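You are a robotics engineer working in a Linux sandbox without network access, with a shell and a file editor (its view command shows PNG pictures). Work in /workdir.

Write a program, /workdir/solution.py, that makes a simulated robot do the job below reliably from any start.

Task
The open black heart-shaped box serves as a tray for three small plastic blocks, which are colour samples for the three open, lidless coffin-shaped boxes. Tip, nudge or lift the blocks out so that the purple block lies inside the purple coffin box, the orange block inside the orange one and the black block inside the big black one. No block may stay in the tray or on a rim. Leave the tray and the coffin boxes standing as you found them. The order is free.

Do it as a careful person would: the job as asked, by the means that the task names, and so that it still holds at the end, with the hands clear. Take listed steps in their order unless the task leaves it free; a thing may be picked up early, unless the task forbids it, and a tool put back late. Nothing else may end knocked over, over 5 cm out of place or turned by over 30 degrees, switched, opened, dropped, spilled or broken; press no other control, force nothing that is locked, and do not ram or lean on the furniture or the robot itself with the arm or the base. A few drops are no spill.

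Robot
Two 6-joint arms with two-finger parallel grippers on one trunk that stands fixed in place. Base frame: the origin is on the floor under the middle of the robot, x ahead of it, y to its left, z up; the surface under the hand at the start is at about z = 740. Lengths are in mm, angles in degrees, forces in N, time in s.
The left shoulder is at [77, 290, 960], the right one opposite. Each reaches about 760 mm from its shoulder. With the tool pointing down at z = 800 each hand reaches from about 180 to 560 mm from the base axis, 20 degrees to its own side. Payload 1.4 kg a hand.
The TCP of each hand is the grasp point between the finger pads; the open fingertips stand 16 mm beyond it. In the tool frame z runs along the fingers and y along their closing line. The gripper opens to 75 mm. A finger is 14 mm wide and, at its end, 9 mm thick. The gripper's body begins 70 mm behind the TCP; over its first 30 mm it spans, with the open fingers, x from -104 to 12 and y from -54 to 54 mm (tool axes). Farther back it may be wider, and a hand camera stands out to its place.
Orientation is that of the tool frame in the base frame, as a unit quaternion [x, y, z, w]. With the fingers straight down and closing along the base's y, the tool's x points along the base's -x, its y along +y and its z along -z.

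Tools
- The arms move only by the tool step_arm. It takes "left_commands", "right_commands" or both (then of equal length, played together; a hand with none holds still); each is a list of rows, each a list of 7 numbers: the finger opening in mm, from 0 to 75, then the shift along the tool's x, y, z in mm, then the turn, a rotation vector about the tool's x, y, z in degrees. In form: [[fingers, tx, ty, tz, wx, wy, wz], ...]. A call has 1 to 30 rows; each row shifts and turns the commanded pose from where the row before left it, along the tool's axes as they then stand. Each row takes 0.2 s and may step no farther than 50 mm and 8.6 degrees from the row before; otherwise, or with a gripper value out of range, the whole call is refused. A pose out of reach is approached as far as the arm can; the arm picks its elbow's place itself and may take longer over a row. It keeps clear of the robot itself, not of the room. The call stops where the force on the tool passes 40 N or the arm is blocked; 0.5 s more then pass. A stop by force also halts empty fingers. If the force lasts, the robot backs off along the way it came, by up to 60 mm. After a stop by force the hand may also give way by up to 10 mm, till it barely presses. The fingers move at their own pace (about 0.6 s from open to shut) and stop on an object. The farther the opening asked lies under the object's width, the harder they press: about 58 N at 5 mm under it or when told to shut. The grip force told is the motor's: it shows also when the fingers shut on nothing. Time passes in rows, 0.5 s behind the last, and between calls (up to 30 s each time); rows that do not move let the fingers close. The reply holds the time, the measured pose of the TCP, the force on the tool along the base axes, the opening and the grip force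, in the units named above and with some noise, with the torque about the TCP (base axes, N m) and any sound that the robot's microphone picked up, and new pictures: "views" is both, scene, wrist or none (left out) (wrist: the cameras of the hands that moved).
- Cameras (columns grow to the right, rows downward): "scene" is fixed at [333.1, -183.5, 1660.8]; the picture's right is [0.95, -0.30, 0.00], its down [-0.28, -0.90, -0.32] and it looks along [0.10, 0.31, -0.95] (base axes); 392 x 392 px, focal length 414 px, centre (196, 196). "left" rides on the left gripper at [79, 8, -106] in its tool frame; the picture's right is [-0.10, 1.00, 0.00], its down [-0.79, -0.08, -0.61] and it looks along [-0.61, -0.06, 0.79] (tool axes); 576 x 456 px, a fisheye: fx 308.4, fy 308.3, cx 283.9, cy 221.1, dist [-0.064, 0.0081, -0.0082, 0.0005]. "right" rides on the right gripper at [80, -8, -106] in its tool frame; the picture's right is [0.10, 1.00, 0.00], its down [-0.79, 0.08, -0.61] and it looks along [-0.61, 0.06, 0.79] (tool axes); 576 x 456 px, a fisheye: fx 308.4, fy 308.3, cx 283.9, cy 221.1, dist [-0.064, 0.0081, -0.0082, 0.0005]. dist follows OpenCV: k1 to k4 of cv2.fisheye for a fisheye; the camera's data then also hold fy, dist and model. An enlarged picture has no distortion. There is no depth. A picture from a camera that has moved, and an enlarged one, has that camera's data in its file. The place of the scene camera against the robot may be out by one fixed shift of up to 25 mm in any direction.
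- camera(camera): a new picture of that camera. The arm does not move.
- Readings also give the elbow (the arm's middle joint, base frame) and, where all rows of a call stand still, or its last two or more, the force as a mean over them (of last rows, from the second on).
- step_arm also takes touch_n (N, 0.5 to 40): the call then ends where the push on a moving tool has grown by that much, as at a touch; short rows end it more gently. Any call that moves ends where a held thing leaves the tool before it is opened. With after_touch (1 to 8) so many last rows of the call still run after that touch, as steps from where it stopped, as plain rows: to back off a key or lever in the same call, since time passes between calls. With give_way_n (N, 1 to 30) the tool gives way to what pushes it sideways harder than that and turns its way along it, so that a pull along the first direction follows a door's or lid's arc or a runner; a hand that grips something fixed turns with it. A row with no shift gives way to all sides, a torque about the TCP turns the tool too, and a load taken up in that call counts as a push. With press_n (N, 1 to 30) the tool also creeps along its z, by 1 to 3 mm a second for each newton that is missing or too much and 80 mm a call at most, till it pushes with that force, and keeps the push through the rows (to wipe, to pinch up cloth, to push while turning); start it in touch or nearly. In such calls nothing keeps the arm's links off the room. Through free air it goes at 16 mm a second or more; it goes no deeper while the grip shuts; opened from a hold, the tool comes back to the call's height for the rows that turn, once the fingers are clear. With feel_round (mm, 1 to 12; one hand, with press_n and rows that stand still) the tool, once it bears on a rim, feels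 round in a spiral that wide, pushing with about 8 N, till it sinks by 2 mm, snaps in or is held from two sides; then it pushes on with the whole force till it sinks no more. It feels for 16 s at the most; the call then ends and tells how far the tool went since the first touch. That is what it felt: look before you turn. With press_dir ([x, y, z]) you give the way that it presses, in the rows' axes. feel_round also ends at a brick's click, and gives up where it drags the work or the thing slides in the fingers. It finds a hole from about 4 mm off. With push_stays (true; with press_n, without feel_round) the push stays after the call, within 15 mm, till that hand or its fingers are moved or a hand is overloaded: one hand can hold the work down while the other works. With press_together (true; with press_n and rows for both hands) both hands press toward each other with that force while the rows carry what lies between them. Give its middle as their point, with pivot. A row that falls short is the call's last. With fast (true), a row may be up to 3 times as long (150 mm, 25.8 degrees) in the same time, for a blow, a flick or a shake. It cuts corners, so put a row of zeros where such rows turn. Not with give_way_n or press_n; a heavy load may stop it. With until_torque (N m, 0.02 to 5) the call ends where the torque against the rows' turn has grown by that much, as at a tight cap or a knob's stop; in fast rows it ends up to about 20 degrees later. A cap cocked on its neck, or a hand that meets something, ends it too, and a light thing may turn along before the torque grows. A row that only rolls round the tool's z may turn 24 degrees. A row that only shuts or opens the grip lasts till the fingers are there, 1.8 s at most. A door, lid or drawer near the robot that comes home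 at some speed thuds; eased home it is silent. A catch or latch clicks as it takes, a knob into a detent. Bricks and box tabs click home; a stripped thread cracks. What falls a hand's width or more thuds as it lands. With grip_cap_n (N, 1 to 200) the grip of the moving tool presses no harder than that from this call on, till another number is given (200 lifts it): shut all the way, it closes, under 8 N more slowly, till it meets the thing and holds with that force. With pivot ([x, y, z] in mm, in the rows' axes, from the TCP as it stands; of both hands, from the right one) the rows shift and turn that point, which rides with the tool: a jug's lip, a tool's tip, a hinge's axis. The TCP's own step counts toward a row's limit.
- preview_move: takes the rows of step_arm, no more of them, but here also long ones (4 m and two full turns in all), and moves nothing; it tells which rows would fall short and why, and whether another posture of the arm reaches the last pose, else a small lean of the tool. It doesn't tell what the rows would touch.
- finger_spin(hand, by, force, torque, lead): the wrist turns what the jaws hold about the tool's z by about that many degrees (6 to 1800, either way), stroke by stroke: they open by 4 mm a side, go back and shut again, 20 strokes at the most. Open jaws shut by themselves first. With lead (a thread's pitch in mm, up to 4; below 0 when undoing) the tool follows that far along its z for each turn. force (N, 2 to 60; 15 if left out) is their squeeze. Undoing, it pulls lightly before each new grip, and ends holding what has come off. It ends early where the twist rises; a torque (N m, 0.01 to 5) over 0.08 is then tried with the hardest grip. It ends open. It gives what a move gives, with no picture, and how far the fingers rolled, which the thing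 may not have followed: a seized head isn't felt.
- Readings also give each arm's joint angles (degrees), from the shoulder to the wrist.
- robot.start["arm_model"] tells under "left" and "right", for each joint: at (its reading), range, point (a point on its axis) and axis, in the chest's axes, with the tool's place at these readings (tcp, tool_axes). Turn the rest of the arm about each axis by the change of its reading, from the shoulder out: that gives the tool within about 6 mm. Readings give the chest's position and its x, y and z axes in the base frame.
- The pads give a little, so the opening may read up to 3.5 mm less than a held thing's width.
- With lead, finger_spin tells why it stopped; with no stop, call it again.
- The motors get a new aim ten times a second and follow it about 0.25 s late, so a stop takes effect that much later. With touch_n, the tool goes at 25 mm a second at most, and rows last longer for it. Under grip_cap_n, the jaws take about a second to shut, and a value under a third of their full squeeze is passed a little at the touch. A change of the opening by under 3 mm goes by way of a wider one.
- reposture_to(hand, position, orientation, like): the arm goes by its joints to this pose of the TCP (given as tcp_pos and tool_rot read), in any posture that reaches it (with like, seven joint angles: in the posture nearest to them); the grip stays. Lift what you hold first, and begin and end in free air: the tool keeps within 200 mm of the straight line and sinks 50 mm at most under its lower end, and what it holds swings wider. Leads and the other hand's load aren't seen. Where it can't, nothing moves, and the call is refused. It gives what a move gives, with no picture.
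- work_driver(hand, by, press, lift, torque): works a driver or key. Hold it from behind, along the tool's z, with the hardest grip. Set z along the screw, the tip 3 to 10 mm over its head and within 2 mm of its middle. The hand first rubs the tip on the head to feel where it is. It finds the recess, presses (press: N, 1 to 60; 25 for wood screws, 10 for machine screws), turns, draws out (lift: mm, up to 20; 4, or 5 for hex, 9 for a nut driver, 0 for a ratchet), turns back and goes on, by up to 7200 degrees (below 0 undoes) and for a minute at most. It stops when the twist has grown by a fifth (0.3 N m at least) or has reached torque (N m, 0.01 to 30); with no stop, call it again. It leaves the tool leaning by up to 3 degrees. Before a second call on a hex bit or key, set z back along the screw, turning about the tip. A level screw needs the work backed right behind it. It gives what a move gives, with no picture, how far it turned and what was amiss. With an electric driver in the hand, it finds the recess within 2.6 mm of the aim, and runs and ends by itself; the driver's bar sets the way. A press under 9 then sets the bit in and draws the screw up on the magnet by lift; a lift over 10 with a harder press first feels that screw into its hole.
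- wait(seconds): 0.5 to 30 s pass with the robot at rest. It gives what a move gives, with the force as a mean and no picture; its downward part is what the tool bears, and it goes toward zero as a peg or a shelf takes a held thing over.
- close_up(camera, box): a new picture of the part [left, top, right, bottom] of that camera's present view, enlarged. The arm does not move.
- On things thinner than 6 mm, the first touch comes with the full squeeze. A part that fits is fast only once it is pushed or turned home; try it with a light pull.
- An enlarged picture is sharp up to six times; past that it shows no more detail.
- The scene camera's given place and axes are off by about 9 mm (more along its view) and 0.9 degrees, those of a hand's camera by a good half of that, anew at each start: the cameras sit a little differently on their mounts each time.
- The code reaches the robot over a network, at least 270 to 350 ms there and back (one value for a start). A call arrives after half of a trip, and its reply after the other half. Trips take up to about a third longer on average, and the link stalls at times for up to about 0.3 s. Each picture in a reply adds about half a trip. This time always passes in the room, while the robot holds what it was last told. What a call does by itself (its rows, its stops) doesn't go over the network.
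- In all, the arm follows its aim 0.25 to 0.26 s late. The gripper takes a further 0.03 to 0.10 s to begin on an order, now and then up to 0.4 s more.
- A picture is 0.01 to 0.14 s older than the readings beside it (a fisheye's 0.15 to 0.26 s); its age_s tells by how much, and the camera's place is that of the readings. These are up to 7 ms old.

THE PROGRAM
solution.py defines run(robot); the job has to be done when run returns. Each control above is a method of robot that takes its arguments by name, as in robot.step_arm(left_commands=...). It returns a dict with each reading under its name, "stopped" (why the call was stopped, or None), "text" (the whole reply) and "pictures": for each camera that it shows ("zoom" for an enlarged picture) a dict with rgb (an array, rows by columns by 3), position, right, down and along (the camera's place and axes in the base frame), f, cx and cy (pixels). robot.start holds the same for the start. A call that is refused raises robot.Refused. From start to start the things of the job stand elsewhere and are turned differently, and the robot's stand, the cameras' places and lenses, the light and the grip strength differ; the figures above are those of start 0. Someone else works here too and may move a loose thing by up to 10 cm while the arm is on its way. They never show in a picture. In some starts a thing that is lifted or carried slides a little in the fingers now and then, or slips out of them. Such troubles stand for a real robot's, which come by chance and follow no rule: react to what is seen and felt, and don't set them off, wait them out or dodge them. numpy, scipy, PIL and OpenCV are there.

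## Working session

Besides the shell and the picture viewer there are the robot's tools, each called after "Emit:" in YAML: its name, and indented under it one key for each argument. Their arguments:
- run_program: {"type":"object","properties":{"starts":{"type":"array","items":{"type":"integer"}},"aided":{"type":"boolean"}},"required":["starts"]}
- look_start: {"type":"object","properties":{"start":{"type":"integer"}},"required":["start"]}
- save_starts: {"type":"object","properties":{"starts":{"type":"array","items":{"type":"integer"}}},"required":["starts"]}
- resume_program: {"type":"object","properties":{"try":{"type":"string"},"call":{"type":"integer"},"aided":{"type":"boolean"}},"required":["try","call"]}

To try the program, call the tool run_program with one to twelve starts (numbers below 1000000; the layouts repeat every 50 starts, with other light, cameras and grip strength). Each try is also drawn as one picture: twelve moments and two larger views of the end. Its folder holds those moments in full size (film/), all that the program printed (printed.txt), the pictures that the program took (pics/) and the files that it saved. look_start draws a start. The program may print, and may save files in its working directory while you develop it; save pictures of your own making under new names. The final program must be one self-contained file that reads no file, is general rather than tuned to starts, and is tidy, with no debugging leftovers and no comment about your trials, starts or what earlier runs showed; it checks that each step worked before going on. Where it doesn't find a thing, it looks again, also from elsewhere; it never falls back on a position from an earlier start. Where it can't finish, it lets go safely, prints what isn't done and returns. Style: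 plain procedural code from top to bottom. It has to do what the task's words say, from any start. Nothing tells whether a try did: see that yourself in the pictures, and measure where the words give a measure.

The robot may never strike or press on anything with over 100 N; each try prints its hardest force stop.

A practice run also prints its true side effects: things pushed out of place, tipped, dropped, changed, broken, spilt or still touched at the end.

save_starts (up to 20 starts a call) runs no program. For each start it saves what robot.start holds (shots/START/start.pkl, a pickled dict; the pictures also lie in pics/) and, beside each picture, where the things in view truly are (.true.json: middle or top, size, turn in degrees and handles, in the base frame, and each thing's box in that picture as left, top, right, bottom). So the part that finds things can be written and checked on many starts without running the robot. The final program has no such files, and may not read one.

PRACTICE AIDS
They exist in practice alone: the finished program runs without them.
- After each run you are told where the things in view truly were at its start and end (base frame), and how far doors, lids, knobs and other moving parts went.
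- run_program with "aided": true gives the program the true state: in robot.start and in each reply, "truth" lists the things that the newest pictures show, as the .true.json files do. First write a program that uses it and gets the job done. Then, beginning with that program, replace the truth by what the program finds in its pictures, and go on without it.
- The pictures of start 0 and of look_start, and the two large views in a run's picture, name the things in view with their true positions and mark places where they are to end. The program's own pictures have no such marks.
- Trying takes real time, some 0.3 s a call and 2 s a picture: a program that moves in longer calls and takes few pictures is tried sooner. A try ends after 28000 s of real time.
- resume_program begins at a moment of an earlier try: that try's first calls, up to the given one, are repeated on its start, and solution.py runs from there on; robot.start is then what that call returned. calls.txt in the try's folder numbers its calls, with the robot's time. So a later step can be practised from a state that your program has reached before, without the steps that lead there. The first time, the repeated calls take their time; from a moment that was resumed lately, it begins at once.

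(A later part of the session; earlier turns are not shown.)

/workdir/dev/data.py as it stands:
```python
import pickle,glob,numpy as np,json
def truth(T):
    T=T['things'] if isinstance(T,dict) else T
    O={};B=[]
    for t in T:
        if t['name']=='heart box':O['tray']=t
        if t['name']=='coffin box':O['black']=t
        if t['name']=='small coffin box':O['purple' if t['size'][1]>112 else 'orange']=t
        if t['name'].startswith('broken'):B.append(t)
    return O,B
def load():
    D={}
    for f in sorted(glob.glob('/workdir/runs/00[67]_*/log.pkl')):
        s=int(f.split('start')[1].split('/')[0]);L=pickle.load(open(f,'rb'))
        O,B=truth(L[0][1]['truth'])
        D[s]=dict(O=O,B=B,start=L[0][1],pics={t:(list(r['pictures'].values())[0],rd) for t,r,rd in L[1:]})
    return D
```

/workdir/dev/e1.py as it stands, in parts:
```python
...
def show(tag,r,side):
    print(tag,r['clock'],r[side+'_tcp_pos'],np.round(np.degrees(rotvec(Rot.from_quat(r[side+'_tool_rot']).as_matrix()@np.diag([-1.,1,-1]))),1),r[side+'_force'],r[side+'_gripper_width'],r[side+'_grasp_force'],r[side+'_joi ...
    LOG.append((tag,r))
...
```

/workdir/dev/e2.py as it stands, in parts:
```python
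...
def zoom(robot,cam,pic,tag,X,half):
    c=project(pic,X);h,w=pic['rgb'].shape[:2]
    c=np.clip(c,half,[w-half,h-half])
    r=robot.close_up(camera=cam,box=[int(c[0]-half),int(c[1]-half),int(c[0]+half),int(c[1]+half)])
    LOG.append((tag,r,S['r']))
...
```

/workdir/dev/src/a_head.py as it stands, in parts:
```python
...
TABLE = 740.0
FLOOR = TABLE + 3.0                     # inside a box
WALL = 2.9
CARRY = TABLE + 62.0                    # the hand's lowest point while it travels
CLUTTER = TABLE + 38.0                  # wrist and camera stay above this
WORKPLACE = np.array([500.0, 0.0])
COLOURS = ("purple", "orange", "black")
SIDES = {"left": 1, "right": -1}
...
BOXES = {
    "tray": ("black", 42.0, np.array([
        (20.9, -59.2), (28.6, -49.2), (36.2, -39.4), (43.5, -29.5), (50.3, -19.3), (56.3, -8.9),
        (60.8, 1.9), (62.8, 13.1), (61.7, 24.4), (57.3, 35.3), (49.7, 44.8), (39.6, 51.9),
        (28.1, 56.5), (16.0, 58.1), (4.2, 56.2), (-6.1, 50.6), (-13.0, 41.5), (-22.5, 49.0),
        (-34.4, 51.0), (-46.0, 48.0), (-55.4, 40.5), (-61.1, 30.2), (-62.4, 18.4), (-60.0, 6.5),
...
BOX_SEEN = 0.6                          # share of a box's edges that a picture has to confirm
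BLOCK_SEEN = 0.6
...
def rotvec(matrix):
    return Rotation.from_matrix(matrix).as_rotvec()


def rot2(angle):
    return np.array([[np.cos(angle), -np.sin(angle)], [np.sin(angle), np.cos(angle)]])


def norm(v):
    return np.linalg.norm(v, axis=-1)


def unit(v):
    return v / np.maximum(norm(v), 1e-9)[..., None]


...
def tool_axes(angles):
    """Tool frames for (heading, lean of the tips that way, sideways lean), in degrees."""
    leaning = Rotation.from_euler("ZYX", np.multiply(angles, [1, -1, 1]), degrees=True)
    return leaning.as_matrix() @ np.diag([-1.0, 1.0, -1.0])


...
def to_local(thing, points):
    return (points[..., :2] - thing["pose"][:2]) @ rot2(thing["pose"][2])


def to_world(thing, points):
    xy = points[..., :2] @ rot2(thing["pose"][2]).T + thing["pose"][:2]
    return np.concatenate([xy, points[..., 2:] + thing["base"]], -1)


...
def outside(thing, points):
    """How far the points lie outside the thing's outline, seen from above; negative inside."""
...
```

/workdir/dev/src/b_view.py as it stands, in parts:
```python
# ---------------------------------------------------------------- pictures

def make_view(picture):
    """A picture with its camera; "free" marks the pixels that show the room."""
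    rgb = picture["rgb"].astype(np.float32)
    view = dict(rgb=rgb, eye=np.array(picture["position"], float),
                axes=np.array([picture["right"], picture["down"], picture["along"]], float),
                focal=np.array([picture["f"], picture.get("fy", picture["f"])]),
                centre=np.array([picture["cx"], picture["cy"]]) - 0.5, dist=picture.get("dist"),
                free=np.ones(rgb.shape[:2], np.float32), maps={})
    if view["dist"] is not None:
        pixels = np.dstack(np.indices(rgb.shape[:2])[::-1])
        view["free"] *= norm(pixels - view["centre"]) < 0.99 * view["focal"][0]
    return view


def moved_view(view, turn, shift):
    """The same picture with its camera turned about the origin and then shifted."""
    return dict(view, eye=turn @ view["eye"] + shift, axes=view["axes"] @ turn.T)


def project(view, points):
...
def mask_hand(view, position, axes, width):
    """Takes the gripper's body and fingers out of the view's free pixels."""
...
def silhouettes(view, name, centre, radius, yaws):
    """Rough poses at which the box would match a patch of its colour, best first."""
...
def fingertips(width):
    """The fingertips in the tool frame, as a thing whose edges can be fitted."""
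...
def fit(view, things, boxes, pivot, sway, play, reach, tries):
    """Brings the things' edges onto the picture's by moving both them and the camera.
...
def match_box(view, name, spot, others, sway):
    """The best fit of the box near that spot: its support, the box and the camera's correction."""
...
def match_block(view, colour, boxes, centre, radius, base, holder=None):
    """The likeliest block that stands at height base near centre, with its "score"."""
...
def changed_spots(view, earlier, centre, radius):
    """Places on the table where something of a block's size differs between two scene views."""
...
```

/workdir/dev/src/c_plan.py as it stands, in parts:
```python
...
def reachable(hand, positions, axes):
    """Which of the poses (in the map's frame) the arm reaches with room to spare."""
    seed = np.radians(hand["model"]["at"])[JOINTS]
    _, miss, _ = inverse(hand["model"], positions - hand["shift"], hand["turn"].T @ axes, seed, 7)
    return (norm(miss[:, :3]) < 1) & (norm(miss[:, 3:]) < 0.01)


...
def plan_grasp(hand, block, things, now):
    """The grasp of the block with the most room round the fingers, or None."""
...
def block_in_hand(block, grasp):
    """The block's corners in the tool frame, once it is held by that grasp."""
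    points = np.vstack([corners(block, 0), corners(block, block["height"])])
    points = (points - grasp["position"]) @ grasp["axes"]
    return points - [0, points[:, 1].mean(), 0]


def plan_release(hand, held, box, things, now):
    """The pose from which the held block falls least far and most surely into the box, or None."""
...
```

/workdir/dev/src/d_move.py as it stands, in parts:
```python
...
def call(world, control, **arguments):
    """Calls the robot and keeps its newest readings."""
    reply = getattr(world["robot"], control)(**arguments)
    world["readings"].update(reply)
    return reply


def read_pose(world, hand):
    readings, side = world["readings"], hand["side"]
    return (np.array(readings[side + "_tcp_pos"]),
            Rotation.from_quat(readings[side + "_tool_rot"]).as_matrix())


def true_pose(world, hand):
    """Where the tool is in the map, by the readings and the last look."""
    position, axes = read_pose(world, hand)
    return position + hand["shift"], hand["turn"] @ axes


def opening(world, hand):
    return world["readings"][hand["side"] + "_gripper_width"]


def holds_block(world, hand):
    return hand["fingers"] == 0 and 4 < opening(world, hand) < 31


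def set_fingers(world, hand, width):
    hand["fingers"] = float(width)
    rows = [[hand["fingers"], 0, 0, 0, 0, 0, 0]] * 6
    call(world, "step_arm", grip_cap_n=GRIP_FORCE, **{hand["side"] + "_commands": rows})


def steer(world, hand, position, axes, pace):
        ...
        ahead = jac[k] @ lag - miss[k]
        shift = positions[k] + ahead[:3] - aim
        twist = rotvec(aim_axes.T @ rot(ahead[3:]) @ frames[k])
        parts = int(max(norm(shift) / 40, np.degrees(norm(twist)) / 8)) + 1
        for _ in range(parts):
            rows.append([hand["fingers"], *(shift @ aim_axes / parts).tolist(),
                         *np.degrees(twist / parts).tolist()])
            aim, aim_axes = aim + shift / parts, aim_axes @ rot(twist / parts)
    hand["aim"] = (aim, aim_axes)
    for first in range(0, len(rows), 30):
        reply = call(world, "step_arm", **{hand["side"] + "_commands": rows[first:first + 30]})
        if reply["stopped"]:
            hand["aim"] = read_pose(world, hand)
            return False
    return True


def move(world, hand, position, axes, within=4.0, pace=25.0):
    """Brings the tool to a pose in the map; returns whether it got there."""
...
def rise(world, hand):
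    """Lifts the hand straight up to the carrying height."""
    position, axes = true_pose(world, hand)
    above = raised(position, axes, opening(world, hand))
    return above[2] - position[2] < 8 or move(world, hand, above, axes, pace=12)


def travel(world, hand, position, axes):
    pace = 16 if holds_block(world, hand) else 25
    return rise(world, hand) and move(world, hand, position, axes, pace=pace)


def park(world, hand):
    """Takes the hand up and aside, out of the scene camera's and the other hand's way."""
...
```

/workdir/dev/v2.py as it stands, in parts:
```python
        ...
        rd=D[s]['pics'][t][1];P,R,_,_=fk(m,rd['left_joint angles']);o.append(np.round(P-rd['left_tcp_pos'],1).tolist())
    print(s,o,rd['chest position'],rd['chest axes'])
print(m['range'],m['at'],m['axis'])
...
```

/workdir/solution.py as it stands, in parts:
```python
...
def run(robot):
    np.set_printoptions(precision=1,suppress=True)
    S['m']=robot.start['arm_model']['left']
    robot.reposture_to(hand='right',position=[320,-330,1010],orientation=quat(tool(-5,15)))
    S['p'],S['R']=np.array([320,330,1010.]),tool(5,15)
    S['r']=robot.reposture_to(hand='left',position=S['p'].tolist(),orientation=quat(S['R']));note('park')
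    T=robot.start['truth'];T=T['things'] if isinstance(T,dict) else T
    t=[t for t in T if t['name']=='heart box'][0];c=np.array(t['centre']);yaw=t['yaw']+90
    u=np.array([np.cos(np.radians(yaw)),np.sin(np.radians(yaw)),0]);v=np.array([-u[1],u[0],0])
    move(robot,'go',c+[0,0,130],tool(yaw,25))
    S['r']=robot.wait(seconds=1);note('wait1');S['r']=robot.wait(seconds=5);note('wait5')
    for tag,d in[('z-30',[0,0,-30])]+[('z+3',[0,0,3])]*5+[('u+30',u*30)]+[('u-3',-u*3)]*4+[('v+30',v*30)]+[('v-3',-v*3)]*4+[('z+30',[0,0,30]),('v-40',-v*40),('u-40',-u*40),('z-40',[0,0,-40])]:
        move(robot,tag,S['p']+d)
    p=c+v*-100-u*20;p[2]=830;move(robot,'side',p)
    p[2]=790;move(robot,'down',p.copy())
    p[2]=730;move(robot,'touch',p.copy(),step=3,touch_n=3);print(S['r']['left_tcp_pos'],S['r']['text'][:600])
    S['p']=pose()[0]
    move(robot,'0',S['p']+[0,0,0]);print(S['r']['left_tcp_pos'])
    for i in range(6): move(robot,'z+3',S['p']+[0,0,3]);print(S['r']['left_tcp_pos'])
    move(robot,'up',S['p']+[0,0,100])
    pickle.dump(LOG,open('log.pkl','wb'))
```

```bash
cd /workdir/dev/src; cat > e_job.py <<'E'
# ---------------------------------------------------------------- looking

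def raw_view(world, camera, part=None):
    """A new picture, or that part of it enlarged; a hand's camera is given in the tool frame."""
    if part is None:
        view = make_view(call(world, "camera", camera=camera)["pictures"][camera])
    else:
        view = make_view(call(world, "close_up", camera=camera, box=part)["pictures"]["zoom"])
    if camera == "scene":
        return view
    position, axes = read_pose(world, world["hands"][camera])
    return moved_view(view, axes.T, -axes.T @ position)


def take_view(world, camera, part=None):
    """A new picture with its camera placed in the map."""
    view = raw_view(world, camera, part)
    if camera == "scene":
        return moved_view(view, np.eye(3), [0, 0, world["scene_lift"]])
    hand = world["hands"][camera]
    position, axes = true_pose(world, hand)
    view = moved_view(moved_view(view, *hand["mount"]), axes, position)
    mask_hand(view, position, axes, opening(world, hand))
    return view


def part_around(view, points):
    """The square part of the picture that shows those points."""
    uv, size = project(view, points), np.array(view["free"].shape[::-1])
    half = int(np.clip(np.ptp(uv, axis=0).max() / 2, 28, size.min() / 2))
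    middle = np.clip((uv.min(0) + uv.max(0)) / 2, half, size - half).astype(int)
    return [*(middle - half).tolist(), *(middle + half).tolist()]


def close_up(world, camera, view, spot, radius):
    points = [(*(spot + rot2(a)[:, 0] * radius), z) for a, z in product(range(7), (TABLE, TABLE + 40))]
    return take_view(world, camera, part_around(view, np.array(points)))


def map_box(world, box):
    """Enters the box in the map; the blocks in it move along."""
    old = world["boxes"].get(box["name"], box)
    for block in world["blocks"].values():
        if block["holder"] == box["name"]:
            xy = rot2(box["pose"][2]) @ to_local(old, block["pose"]) + box["pose"][:2]
            block["pose"] = np.array([*xy, block["pose"][2] + box["pose"][2] - old["pose"][2]])
    world["boxes"][box["name"]] = box


def seek_box(world, camera, view, name):
    """Searches the view for the box and maps it; returns a close-up fitted to it, or None."""
    boxes = world["boxes"]
    others = [box for box in boxes.values() if box["name"] != name]
    if name in boxes:
        centre, radius = boxes[name]["pose"][:2], 140
    else:
        centre, radius = boxes["tray"]["pose"][:2] if "tray" in boxes else WORKPLACE, 330
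    sway = (0.01, 0.01, 15) if camera == "scene" else (1, 1, 4)
    tried = []
    for pose in silhouettes(view, name, centre, radius, np.radians(np.arange(0, 360, 15))):
        if len(tried) == 5 or any(norm(pose[:2] - spot) < 25 for spot in tried):
            continue
        tried.append(pose[:2])
        zoom = close_up(world, camera, view, pose[:2], 85)
        score, box, correction = match_box(zoom, name, pose[:2], others, sway)
        if score > BOX_SEEN:
            map_box(world, box)
            if camera == "scene":
                world["scene_lift"] += correction[1][2]
            return moved_view(zoom, *correction)
    return None


def find_block(world, view, colour, spot, radius, on_table):
    """The likeliest block near the spot: in a box, on a rim or, if asked for, on the table."""
    boxes = list(world["boxes"].values())
    found = [dict(score=0.0)]
    for box in sorted(boxes, key=lambda box: outside(box, spot)):
        if outside(box, spot) < min(radius, 20):
            found.append(match_block(view, colour, boxes, spot, radius, FLOOR, box))
            if found[-1]["score"] > 0.8:
                return found[-1]
            block = match_block(view, colour, boxes, spot, radius, TABLE + box["height"])
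            if block["score"] and abs(outside(box, block["pose"]) + WALL / 2) < 7:
                found.append(block)
    if on_table:
        block = match_block(view, colour, boxes, spot, radius, TABLE)
        if block["score"] and all(outside(box, block["pose"]) > 3 for box in boxes):
            found.append(block)
    return max(found, key=lambda block: block["score"])


def survey(world):
    """Parks both hands and maps the boxes and blocks that the scene camera shows."""
    for hand in world["hands"].values():
        park(world, hand)
    view = take_view(world, "scene")
    earlier = world.setdefault("first_view", view)
    zooms = {name: seek_box(world, "scene", view, name) for name in BOXES}
    view = dict(view, eye=next((zoom["eye"] for zoom in zooms.values() if zoom), view["eye"]))
    world["blocks"], strays = {}, None
    for colour in COLOURS:
        best = dict(score=BLOCK_SEEN)
        for name in sorted(BOXES, key=lambda name: name != (colour if colour in world["placed"] else "tray")):
            if zooms[name] and best["score"] < 0.8:
                block = find_block(world, zooms[name], colour, world["boxes"][name]["pose"][:2], 66, False)
                best = max(best, block, key=lambda block: block["score"])
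        if best["score"] < 0.8 and "tray" in world["boxes"]:
            if strays is None:
                spots = changed_spots(view, earlier, world["boxes"]["tray"]["pose"][:2], 330)
                spots = [spot for spot in spots
                         if all(outside(box, spot) > 0 for box in world["boxes"].values())]
                strays = [(spot, close_up(world, "scene", view, spot, 40)) for spot in spots[:6]]
            for spot, zoom in strays:
                block = find_block(world, zoom, colour, spot, 20, True)
                best = max(best, block, key=lambda block: block["score"])
        if "pose" in best:
            world["blocks"][colour] = best
            (world["placed"].add if best["holder"] == colour else world["placed"].discard)(colour)


def calibrate(world, hand):
    """Finds how the camera sits on the hand from a close-up of the open fingertips."""
    set_fingers(world, hand, 75)
    tips = fingertips(opening(world, hand))
    part = part_around(raw_view(world, hand["side"]), tips["edges"][:, :3] * [1, 1.35, 1])
    view = raw_view(world, hand["side"], part)
    mount = fit(view, [tips], [], np.zeros(3), (0.4, 5, 5), (0.001, 0.001), 14, 200)
    if support(moved_view(view, *mount), tips, []) > 0.7:
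        hand["mount"], hand["calibrated"] = mount, True


def align(world, hand):
    """Corrects the hand's pose and the map by a picture; returns it and the boxes it confirms."""
    view = take_view(world, hand["side"])
    position = true_pose(world, hand)[0]
    boxes = sorted(world["boxes"].values(), key=lambda box: norm(box["pose"][:2] - position[:2]))
    sway, play, radius = ((1.5, 5, 5), (1.5, 1), 30) if hand["aligned"] else ((3, 12, 12), (4, 2), 70)
    best = (0.0, [], None)
    for anchor in [None, *boxes]:
        slide = np.zeros(3)
        if anchor is not None:
            poses = silhouettes(view, anchor["name"], anchor["pose"][:2], radius, anchor["pose"][2:])
            if not poses:
                continue
            slide[:2] = anchor["pose"][:2] - poses[0][:2]
        trial = [dict(box) for box in boxes]
        turn, shift = fit(moved_view(view, np.eye(3), slide), trial, trial, position + slide,
                          sway, play, 16, 150)
        correction = (turn, turn @ slide + shift)
        scores = [support(moved_view(view, *correction), box, trial) for box in trial]
        seen = [box for box, score in zip(trial, scores) if score > BOX_SEEN]
        if seen and sum(scores) > best[0]:
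            best = (sum(scores), seen, correction)
        if len(seen) >= 2 and scores[0] > 0.75:
            break
    _, seen, correction = best
    if seen:
        hand["shift"] = hand["shift"] + correction[0] @ position + correction[1] - position
        hand["turn"], hand["aligned"] = correction[0] @ hand["turn"], True
        view = moved_view(view, *correction)
    for box in seen:
        map_box(world, box)
    return view, [box["name"] for box in seen]


def look(world, hand, name):
    """Aligns the hand and finds the named box (None: any) again; returns the view, or None."""
    view, seen = align(world, hand)
    if name is not None and name not in seen and seek_box(world, hand["side"], view, name):
        view, seen = align(world, hand)
    return view if name in seen or (seen and name is None) else None


def look_down_on(world, hand, spot, swing, height):
    """Takes the hand over the spot, as upright as it can, turned by swing degrees."""
    way = spot - hand["model"]["point"][0][:2]
    heading = np.degrees(np.arctan2(way[1], way[0])) + swing
    options = list(product((0, 40, 80, 120, 160), range(10, 45, 5)))
    positions = np.array([[*(spot - back * unit(way)), TABLE + height] for back, _ in options])
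    frames = tool_axes([(heading, pitch, 0) for _, pitch in options])
    fits = np.flatnonzero(reachable(hand, positions, frames))
    return len(fits) > 0 and travel(world, hand, positions[fits[0]], frames[fits[0]])


def take_up(world, hand):
    """Makes this the working hand: parks the other, calibrates its camera and aligns it."""
    for other in world["hands"].values():
        if other is not hand:
            park(world, other)
    for swing in (0, -30, 30):
        if hand["calibrated"] and hand["aligned"]:
            break
        spot = world["boxes"]["tray"]["pose"][:2] if "tray" in world["boxes"] else WORKPLACE
        if look_down_on(world, hand, spot, swing, 160):
            if not hand["calibrated"]:
                calibrate(world, hand)
            view, _ = align(world, hand)
            for name in BOXES:
                if name not in world["boxes"]:
                    seek_box(world, hand["side"], view, name)
    return hand["aligned"]


def spot_block(world, hand, colour, spot, radius, holder):
    """Looks for the block near the spot with the hand's camera and maps it if it is there."""
    anchor = world["boxes"].get(holder)
    view = look(world, hand, holder)
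    if view is None:
        return False
    if anchor is not None:
        box = world["boxes"][holder]
        spot = rot2(box["pose"][2]) @ to_local(anchor, spot) + box["pose"][:2]
    zoom = close_up(world, hand["side"], view, spot, max(radius, 45))
    block = find_block(world, zoom, colour, spot, radius, holder is None)
    if block["score"] > BLOCK_SEEN:
        world["blocks"][colour] = block
    return block["score"] > BLOCK_SEEN


def search_by_hand(world, hand, colour):
    """Looks into each box from several sides for a block that the scene camera does not show."""
    for swing, name in product((0, -60, 60), dict.fromkeys(("tray", colour, *BOXES))):
        if name in world["boxes"]:
            spot = world["boxes"][name]["pose"][:2]
            if look_down_on(world, hand, spot, swing, 120) and spot_block(world, hand, colour, spot, 66, name):
                return True
    return False


# ---------------------------------------------------------------- the job

def obstacles(world, colour):
    return [*world["boxes"].values(), *(b for c, b in world["blocks"].items() if c != colour)]


def stands_over(world, hand, plan):
    position, axes = true_pose(world, hand)
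    return norm(position - plan["above"]) < 15 and norm(rotvec(axes @ plan["axes"].T)) < 0.15


def lower(world, hand, plan, name):
    """Comes straight down to the planned pose and checks by a picture that the tool is there."""
    anchor = world["boxes"].get(name)
    position = plan["position"]
    move(world, hand, plan["above"], plan["axes"], within=2.5)
    for _ in range(3):
        move(world, hand, position, plan["axes"], within=1.5, pace=10)
        _, seen = align(world, hand)
        if anchor is not None:
            if name not in seen:
                return False
            position = to_world(world["boxes"][name],
                                np.r_[to_local(anchor, plan["position"]), plan["position"][2] - TABLE])
        error = np.abs(true_pose(world, hand)[0] - position)
        if error.max() < 2.5 or error[:2].max() > 10:
            break
    return error.max() < 4.5


def pick(world, hand, colour):
    """Grasps and lifts the block; returns its corners in the tool frame, or None."""
    for attempt in range(5):
        block = world["blocks"][colour]
        grasp = plan_grasp(hand, block, obstacles(world, colour), true_pose(world, hand))
        if grasp is None:
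            return None
        hand["fingers"] = grasp["width"]
        if attempt and stands_over(world, hand, grasp):
            break
        if not (travel(world, hand, grasp["above"], grasp["axes"])
                and spot_block(world, hand, colour, block["pose"][:2], 25, block["holder"])):
            return None
    else:
        return None
    held = block_in_hand(block, grasp)
    if not lower(world, hand, grasp, block["holder"]):
        return None
    set_fingers(world, hand, 0)
    if not holds_block(world, hand):
        set_fingers(world, hand, grasp["width"])
        return None
    del world["blocks"][colour]
    rise(world, hand)
    return held if holds_block(world, hand) else None


def put(world, hand, held, name):
    """Carries the held block into the named box and lets go; returns whether it did."""
    looked = False
    for _ in range(8):
        release = plan_release(hand, held, world["boxes"][name], obstacles(world, None),
                               true_pose(world, hand))
        if release is None or not holds_block(world, hand):
            return False
        if looked and stands_over(world, hand, release):
            if lower(world, hand, release, name) and holds_block(world, hand):
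                set_fingers(world, hand, release["width"])
                rise(world, hand)
                return True
            looked = False
        elif travel(world, hand, release["above"], release["axes"]):
            looked = look(world, hand, name) is not None
            if not looked and look_down_on(world, hand, world["boxes"]["tray"]["pose"][:2], 0, 110):
                if look(world, hand, name) is None:
                    return False
    return False


def can_do(world, hand, colour):
    """Whether this hand reaches both the block and its box."""
    block, things, now = world["blocks"][colour], obstacles(world, colour), true_pose(world, hand)
    grasp = plan_grasp(hand, block, things, now)
    return bool(grasp and plan_release(hand, block_in_hand(block, grasp), world["boxes"][colour], things, now))


def transfer(world, colour):
    """Moves one block into its box, with the first hand that can; returns whether it did."""
    for hand in world["hands"].values():
        if not take_up(world, hand) or "tray" not in world["boxes"] or colour not in world["boxes"]:
            continue
        if colour not in world["blocks"] and not search_by_hand(world, hand, colour):
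            continue
        if world["blocks"][colour]["holder"] == colour:
            return True
        if can_do(world, hand, colour):
            held = pick(world, hand, colour)
            if held is None:
                return False
            if put(world, hand, held, colour):
                return True
            if holds_block(world, hand) and not put(world, hand, held, "tray"):
                set_down(world, hand)
            return False
    return False


def set_down(world, hand):
    """Lets go of a held block just over the rims, above where the tray was last seen."""
    if holds_block(world, hand):
        look_down_on(world, hand, world["boxes"]["tray"]["pose"][:2], 0, CARRY - TABLE + 16)
        set_fingers(world, hand, 40)


def make_hand(start, side):
    model = dict(start["arm_model"][side], chest=np.array(start["chest position"]),
                 chest_axes=np.transpose(start["chest axes"]))
    aim = (np.array(start[side + "_tcp_pos"]), Rotation.from_quat(start[side + "_tool_rot"]).as_matrix())
    return dict(side=side, model=model, aim=aim, fingers=75.0, parked=False, shift=np.zeros(3),
                turn=np.eye(3), aligned=False, mount=(np.eye(3), np.zeros(3)), calibrated=False)


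def run(robot):
    world = dict(robot=robot, readings=dict(robot.start), boxes={}, blocks={}, placed=set(), scene_lift=0.0,
                 hands={side: make_hand(robot.start, side) for side in SIDES})
    failures = dict.fromkeys(COLOURS, 0)
    while True:
        survey(world)
        todo = [colour for colour in COLOURS if colour not in world["placed"] and failures[colour] < 6]
        if not todo:
            break
        for colour in sorted(todo, key=failures.get):
            failures[colour] += 1
            if not transfer(world, colour):
                break
            world["placed"].add(colour)
    for colour in COLOURS:
        if colour not in world["placed"]:
            print(f"Not done: the {colour} block is not in its coffin box.")
        elif colour in world["blocks"]:
            print(f"The {colour} block is seen in its coffin box.")
        else:
            print(f"The {colour} block was let go inside its coffin box and is seen nowhere else.")
E
python - <<'E'
s=open('d_move.py').read()
s=s.replace('''    hand["aim"] = (aim, aim_axes)
    for first''','''    hand["aim"], hand["parked"] = (aim, aim_axes), False
    for first''')
open('d_move.py','w').write(s)
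s=open('a_head.py').read()
s=s.replace("CLUTTER = TABLE + 38.0 ","CLUTTER = TABLE + 47.0 ")
open('a_head.py','w').write(s)
E
cat > z_dbg.py <<'E'


# ======== development logging
import pickle as _pk, time as _time, traceback as _tb
np.set_printoptions(precision=1, suppress=True, linewidth=200)
_LOG = []; _W = {}
class _Proxy:
    def __init__(s, r): s._r = r; s.start = r.start; s.Refused = r.Refused
    def __getattr__(s, k):
        def f(**a):
            o = getattr(s._r, k)(**a); _LOG.append((k, a, o))
            if o.get('stopped'): _p('STOP', k, o['stopped'][:150])
            return o
        return f
_LINES = []
def _p(*a):
    t = _W['w']['readings'].get('clock', 0) if _W else 0
    _LINES.append('%d|%.0f ' % (len(_LOG), t) + ' '.join(str(x) for x in a))
    if _W.get('echo'): print(_LINES[-1])
def _pose(b): return '(%.0f %.0f %.0f)' % (*b['pose'][:2], np.degrees(b['pose'][2]) % 360)
def _ang(R):
    e = Rotation.from_matrix(R @ np.diag([-1., 1, -1])).as_euler('ZYX', degrees=True); return '[%.0f %.0f %.0f]' % (e[0], -e[1], e[2])
def _wrap(name, show):
    f = globals()[name]
    def g(*a, **k):
        t = _time.process_time(); n = len(_LOG)
        if a and isinstance(a[0], dict) and 'robot' in a[0]: _W['w'] = a[0]
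        _W['pre' + name] = (a[1]['shift'].copy(), a[1]['turn'].copy()) if name == 'align' else n
        o = f(*a, **k); s = show(o, *a, **k)
        if s: _p(name, s, '%.1fs' % (_time.process_time() - t))
        return o
    globals()[name] = g
_sup = support; _SC = []
def support(v, t, b):
    s = _sup(v, t, b); _SC.append('%s%.2f' % (t.get('name', 'f')[0], s)); return s
def _sc():
    s = ' '.join(_SC[-20:]); _SC.clear(); return s
_wrap('seek_box', lambda o, w, c, v, n: '%s %s %s lift %.0f | %s' % (c, n, _pose(w['boxes'][n]) if o else 'NONE', w['scene_lift'], _sc()))
_wrap('find_block', lambda o, w, v, c, s, r, t: '%s near %s %.2f %s' % (c, s, o['score'], '%s h%d z%d %s' % (o['holder'], o['height'], o['base'], _pose(o)) if 'pose' in o else ''))
_wrap('calibrate', lambda o, w, h: '%s %s %s %s' % (h['calibrated'], h['mount'][1], np.degrees(rotvec(h['mount'][0])), _sc()))
_wrap('align', lambda o, w, h: '%s d%s by%s r%s at%s | %s' % (h['side'][0], h['shift'], h['shift'] - _W['prealign'][0], np.degrees(rotvec(h['turn'])), true_pose(w, h)[0], _sc()))
_wrap('plan_grasp', lambda o, *a: '%s %s w%.0f' % (o['position'], _ang(o['axes']), o['width']) if o else 'NONE')
_wrap('plan_release', lambda o, h, held, *a: '%s %s fall %.0f' % (o['position'], _ang(o['axes']), o['position'][2] + (held @ o['axes'][2]).min() - FLOOR) if o else 'NONE')
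_wrap('move', lambda o, w, h, p, R, **k: '%s %s n%d err%s %.1fdeg F%s' % ('' if o else 'FAIL', p, len(_LOG) - _W['premove'], true_pose(w, h)[0] - p, np.degrees(norm(rotvec(true_pose(w, h)[1] @ R.T))), np.round(w['readings'][h['side'] + '_force'])))
_wrap('set_fingers', lambda o, w, h, x: '%.0f -> %.1f' % (x, opening(w, h)))
for _n in ('lower', 'put', 'transfer', 'search_by_hand'): _wrap(_n, lambda o, *a: '%s %s' % ('OK' if o else 'FAILED', a[-1]))
_wrap('pick', lambda o, *a: '%s %s' % ('OK' if o is not None else 'FAILED', a[-1]))
_wrap('survey', lambda o, w: str(sorted(w['placed'])))
_run = run
def run(robot):
    try: _run(_Proxy(robot))
    except Exception: _LINES.append(_tb.format_exc()); raise
    finally:
        open('trace.txt', 'w').write('\n'.join(_LINES) + '\n'); _pk.dump((robot.start, _LOG), open('log.pkl', 'wb'))
        print('fails:', [l.split(' ', 1)[1][:30] for l in _LINES if 'FAILED' in l or 'STOP' in l][:8])
E
cat > ../build.sh <<'E'
cd /workdir/dev/src
cat a_head.py b_view.py c_plan.py d_move.py e_job.py > ../core.py
cat ../core.py z_dbg.py > ../full.py
if [ "$1" = final ]; then cp ../core.py /workdir/solution.py; else cp ../full.py /workdir/solution.py; fi
E
sh ../build.sh; cd ..; cat > t7.py <<'E'
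from full import *
import full,pickle,time
from data import *
D=load();d=D[33];st=d['start']
class Fake:
    start=st;Refused=KeyError
    def camera(s,camera): return dict(pictures={'scene':d['pics']['scene'][0]})
    def reposture_to(s,**k): return {}
    def close_up(s,camera,box):
        sc=make_view(d['pics']['scene'][0]);c=np.array([box[0]+box[2],box[1]+box[3]])/2
        k=min(d['O'],key=lambda k:norm(project(sc,np.array(d['O'][k]['centre']))-c))
        return dict(pictures={'zoom':d['pics']['scene_'+k][0]})
robot=Fake();full._W['echo']=1
world = dict(robot=robot, readings=dict(robot.start), boxes={}, blocks={}, placed=set(), scene_lift=0.0,hands={side: make_hand(robot.start, side) for side in SIDES})
full._W['w']=world
survey(world);print({k:(t['centre'],t['yaw']) for k,t in d['O'].items()})
for h in world['hands'].values():
  h['shift'][:2]=world['boxes']['tray']['pose'][:2]-d['O']['tray']['centre'][:2]
  for c in COLOURS: can_do(world,h,c)
E
OMP_NUM_THREADS=1 python t7.py
```

```text
0|0 seek_box scene tray (553 60 226) lift 14 | t0.89 t0.28 t0.31 t0.29 t0.32 t0.27 2.5s
0|0 seek_box scene purple (636 167 220) lift 11 | p0.93 p0.45 p0.24 p0.26 p0.20 p0.24 1.7s
0|0 seek_box scene orange (444 -41 138) lift 1 | o1.03 o0.49 o0.19 o0.21 o0.20 o0.14 2.1s
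0|0 seek_box scene black (670 -40 230) lift 11 | b0.83 b0.38 b0.18 b0.25 b0.27 b0.18 2.5s
0|0 find_block purple near [552.7  60.1] 0.98 tray h10 z743 (580 60 138) 3.9s
0|0 find_block orange near [552.7  60.1] 0.99 tray h10 z743 (552 31 138) 3.6s
0|0 find_block black near [552.7  60.1] 0.98 tray h10 z743 (544 66 138) 3.6s
0|0 survey [] 20.0s
{'black': ([684.0, -58.0, 759.0], -131.0), 'purple': ([652.0, 150.0, 755.0], -140.0), 'orange': ([457.0, -56.0, 755.0], 138.0), 'tray': ([567.0, 43.0, 761.0], -135.0)}
0|0 plan_grasp [576.1  61.2 763.9] [-42 25 8] w29 1.1s
0|0 plan_release [637.4 159.4 790.8] [-43 35 -0] fall 25 1.8s
0|0 plan_grasp [549.3  35.4 763.4] [-42 30 -8] w25 1.1s
0|0 plan_release [429.5 -49.6 768.3] [-57 30 0] fall 4 2.0s
0|0 plan_grasp [541.8  68.4 761.4] [-42 20 -0] w21 1.5s
0|0 plan_release [650.4 -11.7 803.1] [-29 50 -0] fall 39 1.5s
0|0 plan_grasp [571.2  55.5 763.6] [48 35 -8] w34 0.4s
0|0 plan_release [629.7 145.  839. ] [39 65 -0] fall 79 0.6s
0|0 plan_grasp [548.1  29.5 764.2] [48 25 -8] w34 0.6s
0|0 plan_release [439.2 -43.3 770.6] [-26 15 -15] fall 4 2.1s
0|0 plan_grasp [543.5  63.  761.4] [48 30 0] w34 0.6s
0|0 plan_release [658.3 -29.  789.8] [8 45 0] fall 28 1.8s
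```

Emit:
run_program:
  starts: [0]

```text
start 0: the program ran to its end; ended at 279 s after 131 calls; force stops 0; side effects: none; picture: runs/009_start0/film.png
truly, at the start (base frame, mm): broken-off print support middle [488.0, 49.0, 748.0], turned -45.0 degrees; coffin box middle [620.0, -65.0, 759.0], turned 49.0 degrees; broken-off print support middle [523.0, 42.0, 748.0], turned -45.0 degrees; small coffin box middle [588.0, 123.0, 755.0], turned -135.0 degrees; broken-off print support middle [495.0, 14.0, 748.0], turned -45.0 degrees; small coffin box middle [371.0, -61.0, 755.0], turned 31.0 degrees; heart box middle [496.0, 43.0, 761.0], turned -135.0 degrees; tuck of the large white mailer box middle [551.0, -196.0, 806.0], turned to 86.0 degrees (shut 0.0, open 90.0); right dust flap of the large white mailer box middle [467.0, -364.0, 844.0], turned to 125.0 degrees (shut 0.0, open 200.0); lid of the large white mailer box middle [554.0, -256.0, 817.0], turned to 192.4 degrees (shut 0.0, open 205.0); steel rod middle [563.0, -142.0, 744.0], turned -135.0 degrees; small coffin box lid middle [128.0, -407.0, 745.0], turned -135.0 degrees; sticky note pack middle [676.0, 167.0, 744.0], turned -135.0 degrees
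truly, at the end (base frame, mm): broken-off print support middle [623.0, -57.0, 748.0], turned -33.0 degrees; coffin box middle [622.0, -66.0, 759.0], turned 49.0 degrees; broken-off print support middle [603.0, 114.0, 748.0], turned -34.0 degrees; small coffin box middle [588.0, 123.0, 755.0], turned -135.0 degrees; broken-off print support middle [363.0, -46.0, 748.0], turned -64.0 degrees; small coffin box middle [371.0, -61.0, 755.0], turned 31.0 degrees; right dust flap of the large white mailer box middle [467.0, -364.0, 844.0], turned to 125.0 degrees (shut 0.0, open 200.0); right dust flap of the brown mailer box middle [412.0, -547.0, 810.0], turned to 96.0 degrees (shut 0.0, open 200.0); lid of the large white mailer box middle [554.0, -256.0, 817.0], turned to 192.4 degrees (shut 0.0, open 205.0); tuck of the brown mailer box middle [503.0, -551.0, 884.0], turned to 78.0 degrees (shut 0.0, open 90.0); power key of the postal scale middle [261.0, -537.0, 759.0], slid to -0.0 (shut 0.0, open 2.0); large white mailer box middle [559.0, -361.0, 794.0], turned -177.0 degrees; small coffin box lid middle [128.0, -407.0, 745.0], turned -135.0 degrees; tuck of the large white mailer box middle [551.0, -196.0, 806.0], turned to 86.0 degrees (shut 0.0, open 90.0); lid of the brown mailer box middle [496.0, -558.0, 834.0], turned to 104.0 degrees (shut 0.0, open 205.0); gridded measuring board middle [551.0, -317.0, 752.0], turned -130.0 degrees
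truly, parts that move: tuck of the large white mailer box turns from 0 (shut) to 90 (open) degrees: 86 at the start, 86 to 86 on the way, 86 at the end; right dust flap of the large white mailer box turns from 0 (shut) to 200 (open) degrees: 125 at the start, 125 to 125 on the way, 125 at the end; lid of the large white mailer box turns from 0 (shut) to 205 (open) degrees: 192.4 at the start, 192.4 to 192.4 on the way, 192.4 at the end; right dust flap of the brown mailer box turns from 0 (shut) to 200 (open) degrees: 96 at the start, 96 to 96 on the way, 96 at the end; tuck of the brown mailer box turns from 0 (shut) to 90 (open) degrees: 78 at the start, 78 to 78 on the way, 78 at the end; power key of the postal scale slides from 0 (shut) to 2 (open) mm: -0 at the start, -0 to -0 on the way, -0 at the end; lid of the brown mailer box turns from 0 (shut) to 205 (open) degrees: 104 at the start, 104 to 104 on the way, 104 at the end; pill case lid turns from 0 (shut) to 115 (open) degrees: -0 at the start, -0 to -0 on the way, -0 at the end
The purple block is seen in its coffin box.
The orange block is seen in its coffin box.
The black block is seen in its coffin box.
fails: ['lower FAILED tray 2.6s', 'pick FAILED purple 8.7s', 'transfer FAILED purple 15.1s']
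```

```bash
cd /workdir; cut -c1-190 runs/009_start0/trace.txt | sed -n 1,125p | grep -v seek_box
```

```text
7|3 find_block purple near [518.3  13.9] 0.99 tray h10 z743 (545 12 132) 3.7s
7|3 find_block orange near [518.3  13.9] 0.98 tray h10 z743 (516 -15 132) 3.7s
7|3 find_block black near [518.3  13.9] 0.98 tray h10 z743 (510 20 138) 3.6s
7|3 survey [] 20.1s
8|30 move  [518.3  13.9 900. ] n1 err[0.2 0.4 2.7] 0.5deg F[-4.  4.  1.] 0.1s
9|32 set_fingers 75 -> 74.9 0.0s
11|32 calibrate True [ 0.6 -1.8  2.7] [0.  0.  0.2] f0.80 0.2s
12|32 align l d[ 20.1 -24.5   0.2] by[ 20.1 -24.5   0.2] r[-1.5  1.8 -0. ] at[538.6 -10.3 902.9] | t0.16 p0.17 b0.52 o0.27 t0.79 p0.91 b0.86 o0.92 1.4s
12|32 plan_grasp [541.4  12.8 763.9] [-48 20 8] w29 2.3s
12|32 plan_release [619.4  82.3 790.6] [-36 25 0] fall 25 2.3s
12|32 plan_grasp [541.4  12.8 763.9] [-48 20 8] w29 2.1s
14|46 move  [541.4  12.8 821.9] n2 err[1.5 0.8 3.3] 0.3deg F[-4.  3. -0.] 0.1s
15|46 align l d[ 19.5 -24.7  -0.9] by[-0.6 -0.2 -1.1] r[-1.7  1.8 -0.1] at[542.3  13.4 824.2] | t0.94 p0.90 b0.86 o0.87 0.6s
16|46 find_block purple near [544.5  11.5] 0.98 tray h10 z743 (544 12 132) 1.2s
16|46 plan_grasp [541.1  13.  763.9] [-48 20 8] w29 2.1s
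18|53 move  [541.1  13.  821.9] n2 err[ 0.6 -0.7 -0.2] 0.2deg F[-2.  2.  2.] 0.1s
23|60 move FAIL [541.1  13.  763.9] n5 err[ 8.4 -5.4  6.9] 2.4deg F[ 1. -1.  7.] 0.3s
24|60 align l d[ 19.2 -23.4  -0.2] by[-0.3  1.3  0.7] r[-1.7  1.3  0.1] at[549.1   8.9 771.5] | t0.26 p0.87 b0.00 o0.51 t0.37 p0.87 b0.00 o0.42 t0.17 p0.87 b0.00 o0.50 t0.25 p0.87 b0.00 o0.5
24|60 lower FAILED tray 2.6s
24|60 pick FAILED purple 8.7s
24|60 transfer FAILED purple 15.1s
26|66 move  [549.1   8.9 822.3] n2 err[0.6 0.8 2.2] 0.3deg F[ 4. -4. -2.] 0.1s
34|70 find_block purple near [526.6   9.6] 0.99 tray h10 z743 (553 8 132) 4.1s
34|70 find_block orange near [526.6   9.6] 0.99 tray h10 z743 (525 -20 132) 4.0s
34|70 find_block black near [526.6   9.6] 0.98 tray h10 z743 (517 16 138) 4.0s
34|70 survey [] 21.9s
34|70 plan_grasp [522.2 -16.8 761.5] [-48 25 0] w21 2.2s
34|70 plan_release [384.2 -77.7 790.4] [-65 10 0] fall 25 2.1s
34|70 plan_grasp [522.2 -16.8 761.5] [-48 25 0] w21 2.2s
35|106 move  [522.2 -16.8 819.5] n1 err[0.2 1.9 0. ] 0.4deg F[-7.  5.  0.] 0.1s
36|106 align l d[ 20.1 -23.   -0.3] by[ 0.8  0.4 -0.1] r[-1.4  1.9 -0.1] at[523.2 -14.5 819.4] | t0.85 p0.83 b0.83 o0.85 0.7s
37|106 find_block orange near [523.7 -20.5] 0.98 tray h10 z743 (524 -20 132) 1.3s
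37|106 plan_grasp [521.9 -17.6 761.4] [-48 20 -0] w21 2.3s
38|112 move  [521.9 -17.6 819.4] n1 err[ 0.1 -0.6  0.1] 0.1deg F[-10.   7.   0.] 0.1s
43|120 move FAIL [521.9 -17.6 761.4] n5 err[ 8.2 -7.9 10.7] 2.5deg F[ 2. -1.  9.] 0.3s
44|120 align l d[ 17.8 -21.3   1.1] by[-2.3  1.7  1.4] r[-2.   1.7 -0.1] at[527.8 -23.8 773.5] | t0.83 b0.26 p0.84 o0.81 0.6s
49|127 move FAIL [528.1 -22.7 761.4] n5 err[ 2.9 -2.9  2.2] 1.1deg F[-1.  0.  0.] 0.3s
50|127 align l d[ 15.8 -19.6  -1.1] by[-2.   1.8 -2.2] r[-1.7  1.9 -0.5] at[528.9 -23.9 761.4] | t0.79 b0.00 p0.78 o0.80 0.6s
52|131 move  [530.6 -28.8 761.4] n2 err[0.3 0.3 0.2] 0.2deg F[-5.  4.  3.] 0.1s
53|131 align l d[ 17.3 -17.2  -0.8] by[1.5 2.4 0.3] r[-1.2  1.9  0. ] at[532.4 -26.2 761.9] | t0.79 b0.00 p0.84 o0.85 0.5s
53|131 lower OK tray 2.5s
54|134 set_fingers 0 -> 12.1 0.0s
56|137 move  [532.6 -27.6 819.5] n2 err[ 0.3 -0.7  1.8] 0.2deg F[ 4. -3. -1.] 0.1s
56|137 pick OK orange 9.2s
56|137 plan_release [381.7 -71.4 790.3] [-64 10 0] fall 26 2.4s
57|142 move  [381.7 -71.4 819. ] n1 err[-1.   2.   1.1] 0.2deg F[ 6. -6. -1.] 0.1s
58|142 align l d[ 15.8 -17.4  -3.7] by[-1.6 -0.2 -2.9] r[-0.4  1.9  0.4] at[379.2 -69.6 817.2] | o0.91 t0.74 b0.85 p0.04 0.6s
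58|142 plan_release [380.2 -72.  790.3] [-65 10 0] fall 26 2.2s
59|147 move  [380.2 -72.  819. ] n1 err[-1.3  0.9 -1.7] 0.4deg F[ 4. -4.  0.] 0.1s
61|150 move  [380.2 -72.  790.3] n2 err[-0.3  1.2 -0.2] 0.4deg F[-1.  2.  1.] 0.1s
62|150 align l d[ 14.6 -17.7  -3.4] by[-1.1 -0.3  0.3] r[-0.3  1.9  0.4] at[378.7 -71.1 790.4] | o0.91 t0.73 b0.80 p0.00 0.6s
62|150 lower OK orange 0.8s
63|153 set_fingers 22 -> 21.8 0.0s
64|155 move  [379.8 -71.7 819. ] n1 err[ 0.3  0.  -1.6] 0.2deg F[ 0. -0. -2.] 0.1s
64|155 put OK orange 6.2s
64|155 transfer OK orange 19.7s
64|155 plan_grasp [522.5   3.3 761. ] [-38 10 -0] w25 2.3s
64|155 plan_release [610.5 -72.7 778.5] [-49 40 0] fall 14 2.0s
64|155 plan_grasp [522.5   3.3 761. ] [-38 10 -0] w25 2.3s
65|164 move  [522.5   3.3 819. ] n1 err[ 0.8  0.3 -1.1] 0.2deg F[ 6. -4. -1.] 0.1s
66|164 align l d[ 16.5 -21.7  -0.1] by[ 1.9 -4.   3.2] r[-1.5  1.8 -0. ] at[525.1  -0.4 821.1] | t0.82 p0.88 b0.00 o0.93 0.6s
67|164 find_block black near [522.9   3. ] 0.92 tray h10 z743 (525 -3 144) 1.3s
67|164 plan_grasp [520.2   0.5 761.3] [-36 15 0] w25 2.0s
69|171 move  [520.2   0.5 819.3] n2 err[-1.   1.2  0.6] 0.3deg F[-1.  0. -1.] 0.1s
71|174 move  [520.2   0.5 761.3] n2 err[0.8 0.8 0.5] 0.2deg F[-7.  4.  2.] 0.1s
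72|174 align l d[ 15.9 -20.6  -0.5] by[-0.6  1.2 -0.3] r[-1.4  1.9 -0.1] at[520.4   2.4 761.4] | t0.91 p0.88 b0.00 o0.87 0.5s
72|174 lower OK tray 0.7s
73|178 set_fingers 0 -> 11.9 0.0s
74|180 move  [523.4   1.1 819.4] n1 err[-0.2  0.8 -2.7] 0.4deg F[-3.  2. -3.] 0.1s
74|180 pick OK black 7.1s
74|180 plan_release [612.5 -72.2 778.5] [-34 40 0] fall 16 2.0s
76|186 move  [612.5 -72.2 818.8] n2 err[-0.3 -0.3 -0.3] 0.2deg F[-7.  4.  0.] 0.1s
77|186 align l d[ 17.1 -19.6  -2.8] by[ 1.1  0.9 -2.3] r[-0.9  1.8 -0.7] at[613.4 -71.6 816.1] | b0.72 t0.83 p0.55 o0.00 b0.72 t0.83 p0.55 o0.00 b0.72 t0.83 p0.55 o0.00 1.6s
77|186 plan_release [615.6 -70.  778.5] [-34 40 0] fall 16 2.2s
78|191 move  [615.6 -70.  818.8] n1 err[-0.6  0.4 -1.8] 0.4deg F[-7.  4. -1.] 0.0s
83|197 move  [615.6 -70.  778.5] n5 err[ 0.3 -0.5 -0.5] 0.3deg F[-2.  1. -2.] 0.2s
84|197 align l d[ 15.3 -21.8  -3.2] by[-1.8 -2.2 -0.4] r[-1.1  1.9 -0.2] at[614.2 -72.7 777.6] | b0.74 t0.80 p0.00 o0.00 b0.74 t0.80 p0.00 o0.00 1.1s
89|204 move FAIL [615.7 -69.9 778.5] n5 err[2.  0.  6.7] 0.4deg F[14. -8. -3.] 0.2s
90|204 align l d[ 15.3 -20.9  -3.7] by[-0.   1.  -0.5] r[-1.   1.9 -0.4] at[617.7 -68.9 784.7] | b0.77 t0.75 p0.36 o0.00 0.5s
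92|208 move  [615.3 -70.1 778.5] n2 err[ 0.4 -1.1  0.3] 0.3deg F[-1.  1. -0.] 0.1s
93|208 align l d[ 16.7 -19.4  -2.8] by[1.4 1.4 0.9] r[-1.1  1.8  0.1] at[617.1 -69.7 779.7] | b0.79 t0.79 p0.23 o0.00 0.4s
93|208 lower OK black 2.5s
94|211 set_fingers 22 -> 22.1 0.0s
95|212 move  [617.6 -70.1 818.7] n1 err[ 0.7 -0.4  0.2] 0.2deg F[ 5. -3. -0.] 0.0s
95|212 put OK black 8.5s
95|212 transfer OK black 19.9s
95|212 plan_grasp [556.3  -3.5 763.9] [-44 20 8] w29 1.2s
95|212 plan_release [612.4  88.7 789. ] [-35 40 0] fall 22 1.7s
95|212 plan_grasp [556.3  -3.5 763.9] [-44 20 8] w29 1.3s
96|218 move  [556.3  -3.5 821.9] n1 err[-1.9  0.6 -3.4] 0.6deg F[-6.  3. -2.] 0.1s
97|218 align l d[ 15.1 -21.9  -1.9] by[-1.6 -2.5  0.9] r[-1.8  1.9 -0.4] at[552.9  -5.3 819.4] | t0.89 p0.86 b0.38 o0.85 0.6s
98|218 find_block purple near [559.8  -2.8] 0.97 tray h10 z743 (561 -7 138) 1.3s
98|218 plan_grasp [557.5  -5.2 763.9] [-42 25 8] w29 1.2s
99|224 move  [557.5  -5.2 821.9] n1 err[ 1.2 -0.6  0.8] 0.3deg F[ 8. -6. -1.] 0.0s
104|231 move  [557.5  -5.2 763.9] n5 err[ 1.6 -0.7 -0.4] 0.3deg F[-10.   6.   3.] 0.2s
105|231 align l d[ 13.  -19.6  -1.3] by[-2.   2.3  0.6] r[-1.8  1.8 -0.6] at[557.1  -3.6 764.1] | t0.75 p0.87 b0.07 o0.00 t0.74 p0.86 b0.00 o0.00 t0.75 p0.87 b0.07 o0.00 1.6s
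107|236 move  [561.7  -6.3 763.9] n2 err[ 0.3 -1.2  0.7] 0.2deg F[ 3. -2.  2.] 0.1s
108|236 align l d[ 12.5 -17.4  -1.2] by[-0.5  2.3  0.1] r[-1.7  1.8 -0.5] at[561.5  -5.3 764.7] | t0.72 p0.84 b0.12 o0.00 t0.72 p0.84 b0.12 o0.00 t0.72 p0.84 b0.12 o0.00 1.6s
109|239 move  [564.6  -6.8 763.9] n1 err[-0.3 -0.4  0.7] 0.2deg F[-9.  6.  1.] 0.0s
110|239 align l d[ 12.7 -17.1  -1.7] by[ 0.2  0.3 -0.5] r[-1.7  1.9 -0.2] at[564.5  -7.  764.1] | t0.72 b0.08 p0.85 o0.00 t0.72 b0.08 p0.85 o0.00 t0.72 b0.08 p0.85 o0.00 1.6s
110|239 lower OK tray 5.3s
111|244 set_fingers 0 -> 12.3 0.0s
113|247 move  [564.7  -7.2 820.8] n2 err[ 1.1 -0.8  3.5] 0.3deg F[ 2. -1. -2.] 0.1s
113|247 pick OK purple 9.8s
113|247 plan_release [611.9  89.7 790.5] [-35 25 -0] fall 26 1.7s
114|251 move  [611.9  89.7 819.5] n1 err[-0.1 -1.  -1.1] 0.4deg F[-13.   5.   0.] 0.1s
115|251 align l d[ 11.5 -18.7   0.5] by[-1.1 -1.6  2.2] r[-2.5  1.9 -0. ] at[610.7  87.1 820.6] | p0.96 t0.71 b0.86 o0.00 0.6s
115|251 plan_release [609.9  89.4 790.5] [-35 25 0] fall 26 1.7s
118|257 move  [609.9  89.4 819.5] n3 err[-1.  -0.2 -0.5] 0.3deg F[ 8. -4. -2.] 0.1s
121|261 move  [609.9  89.4 790.5] n3 err[-0.4  1.3  0.1] 0.2deg F[-2.  0. -1.] 0.1s
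122|261 align l d[ 11.1 -18.9  -0.7] by[-0.4 -0.2 -1.2] r[-2.4  1.9  0.1] at[609.1  90.5 789.4] | p1.01 t0.75 b0.86 o0.00 0.6s
122|261 lower OK purple 0.9s
123|265 set_fingers 24 -> 24.1 0.0s
124|266 move  [610.4  90.6 819.6] n1 err[-0.4 -0.4 -1.2] 0.2deg F[-2.  1. -3.] 0.1s
124|266 put OK purple 5.1s
124|266 transfer OK purple 17.7s
```

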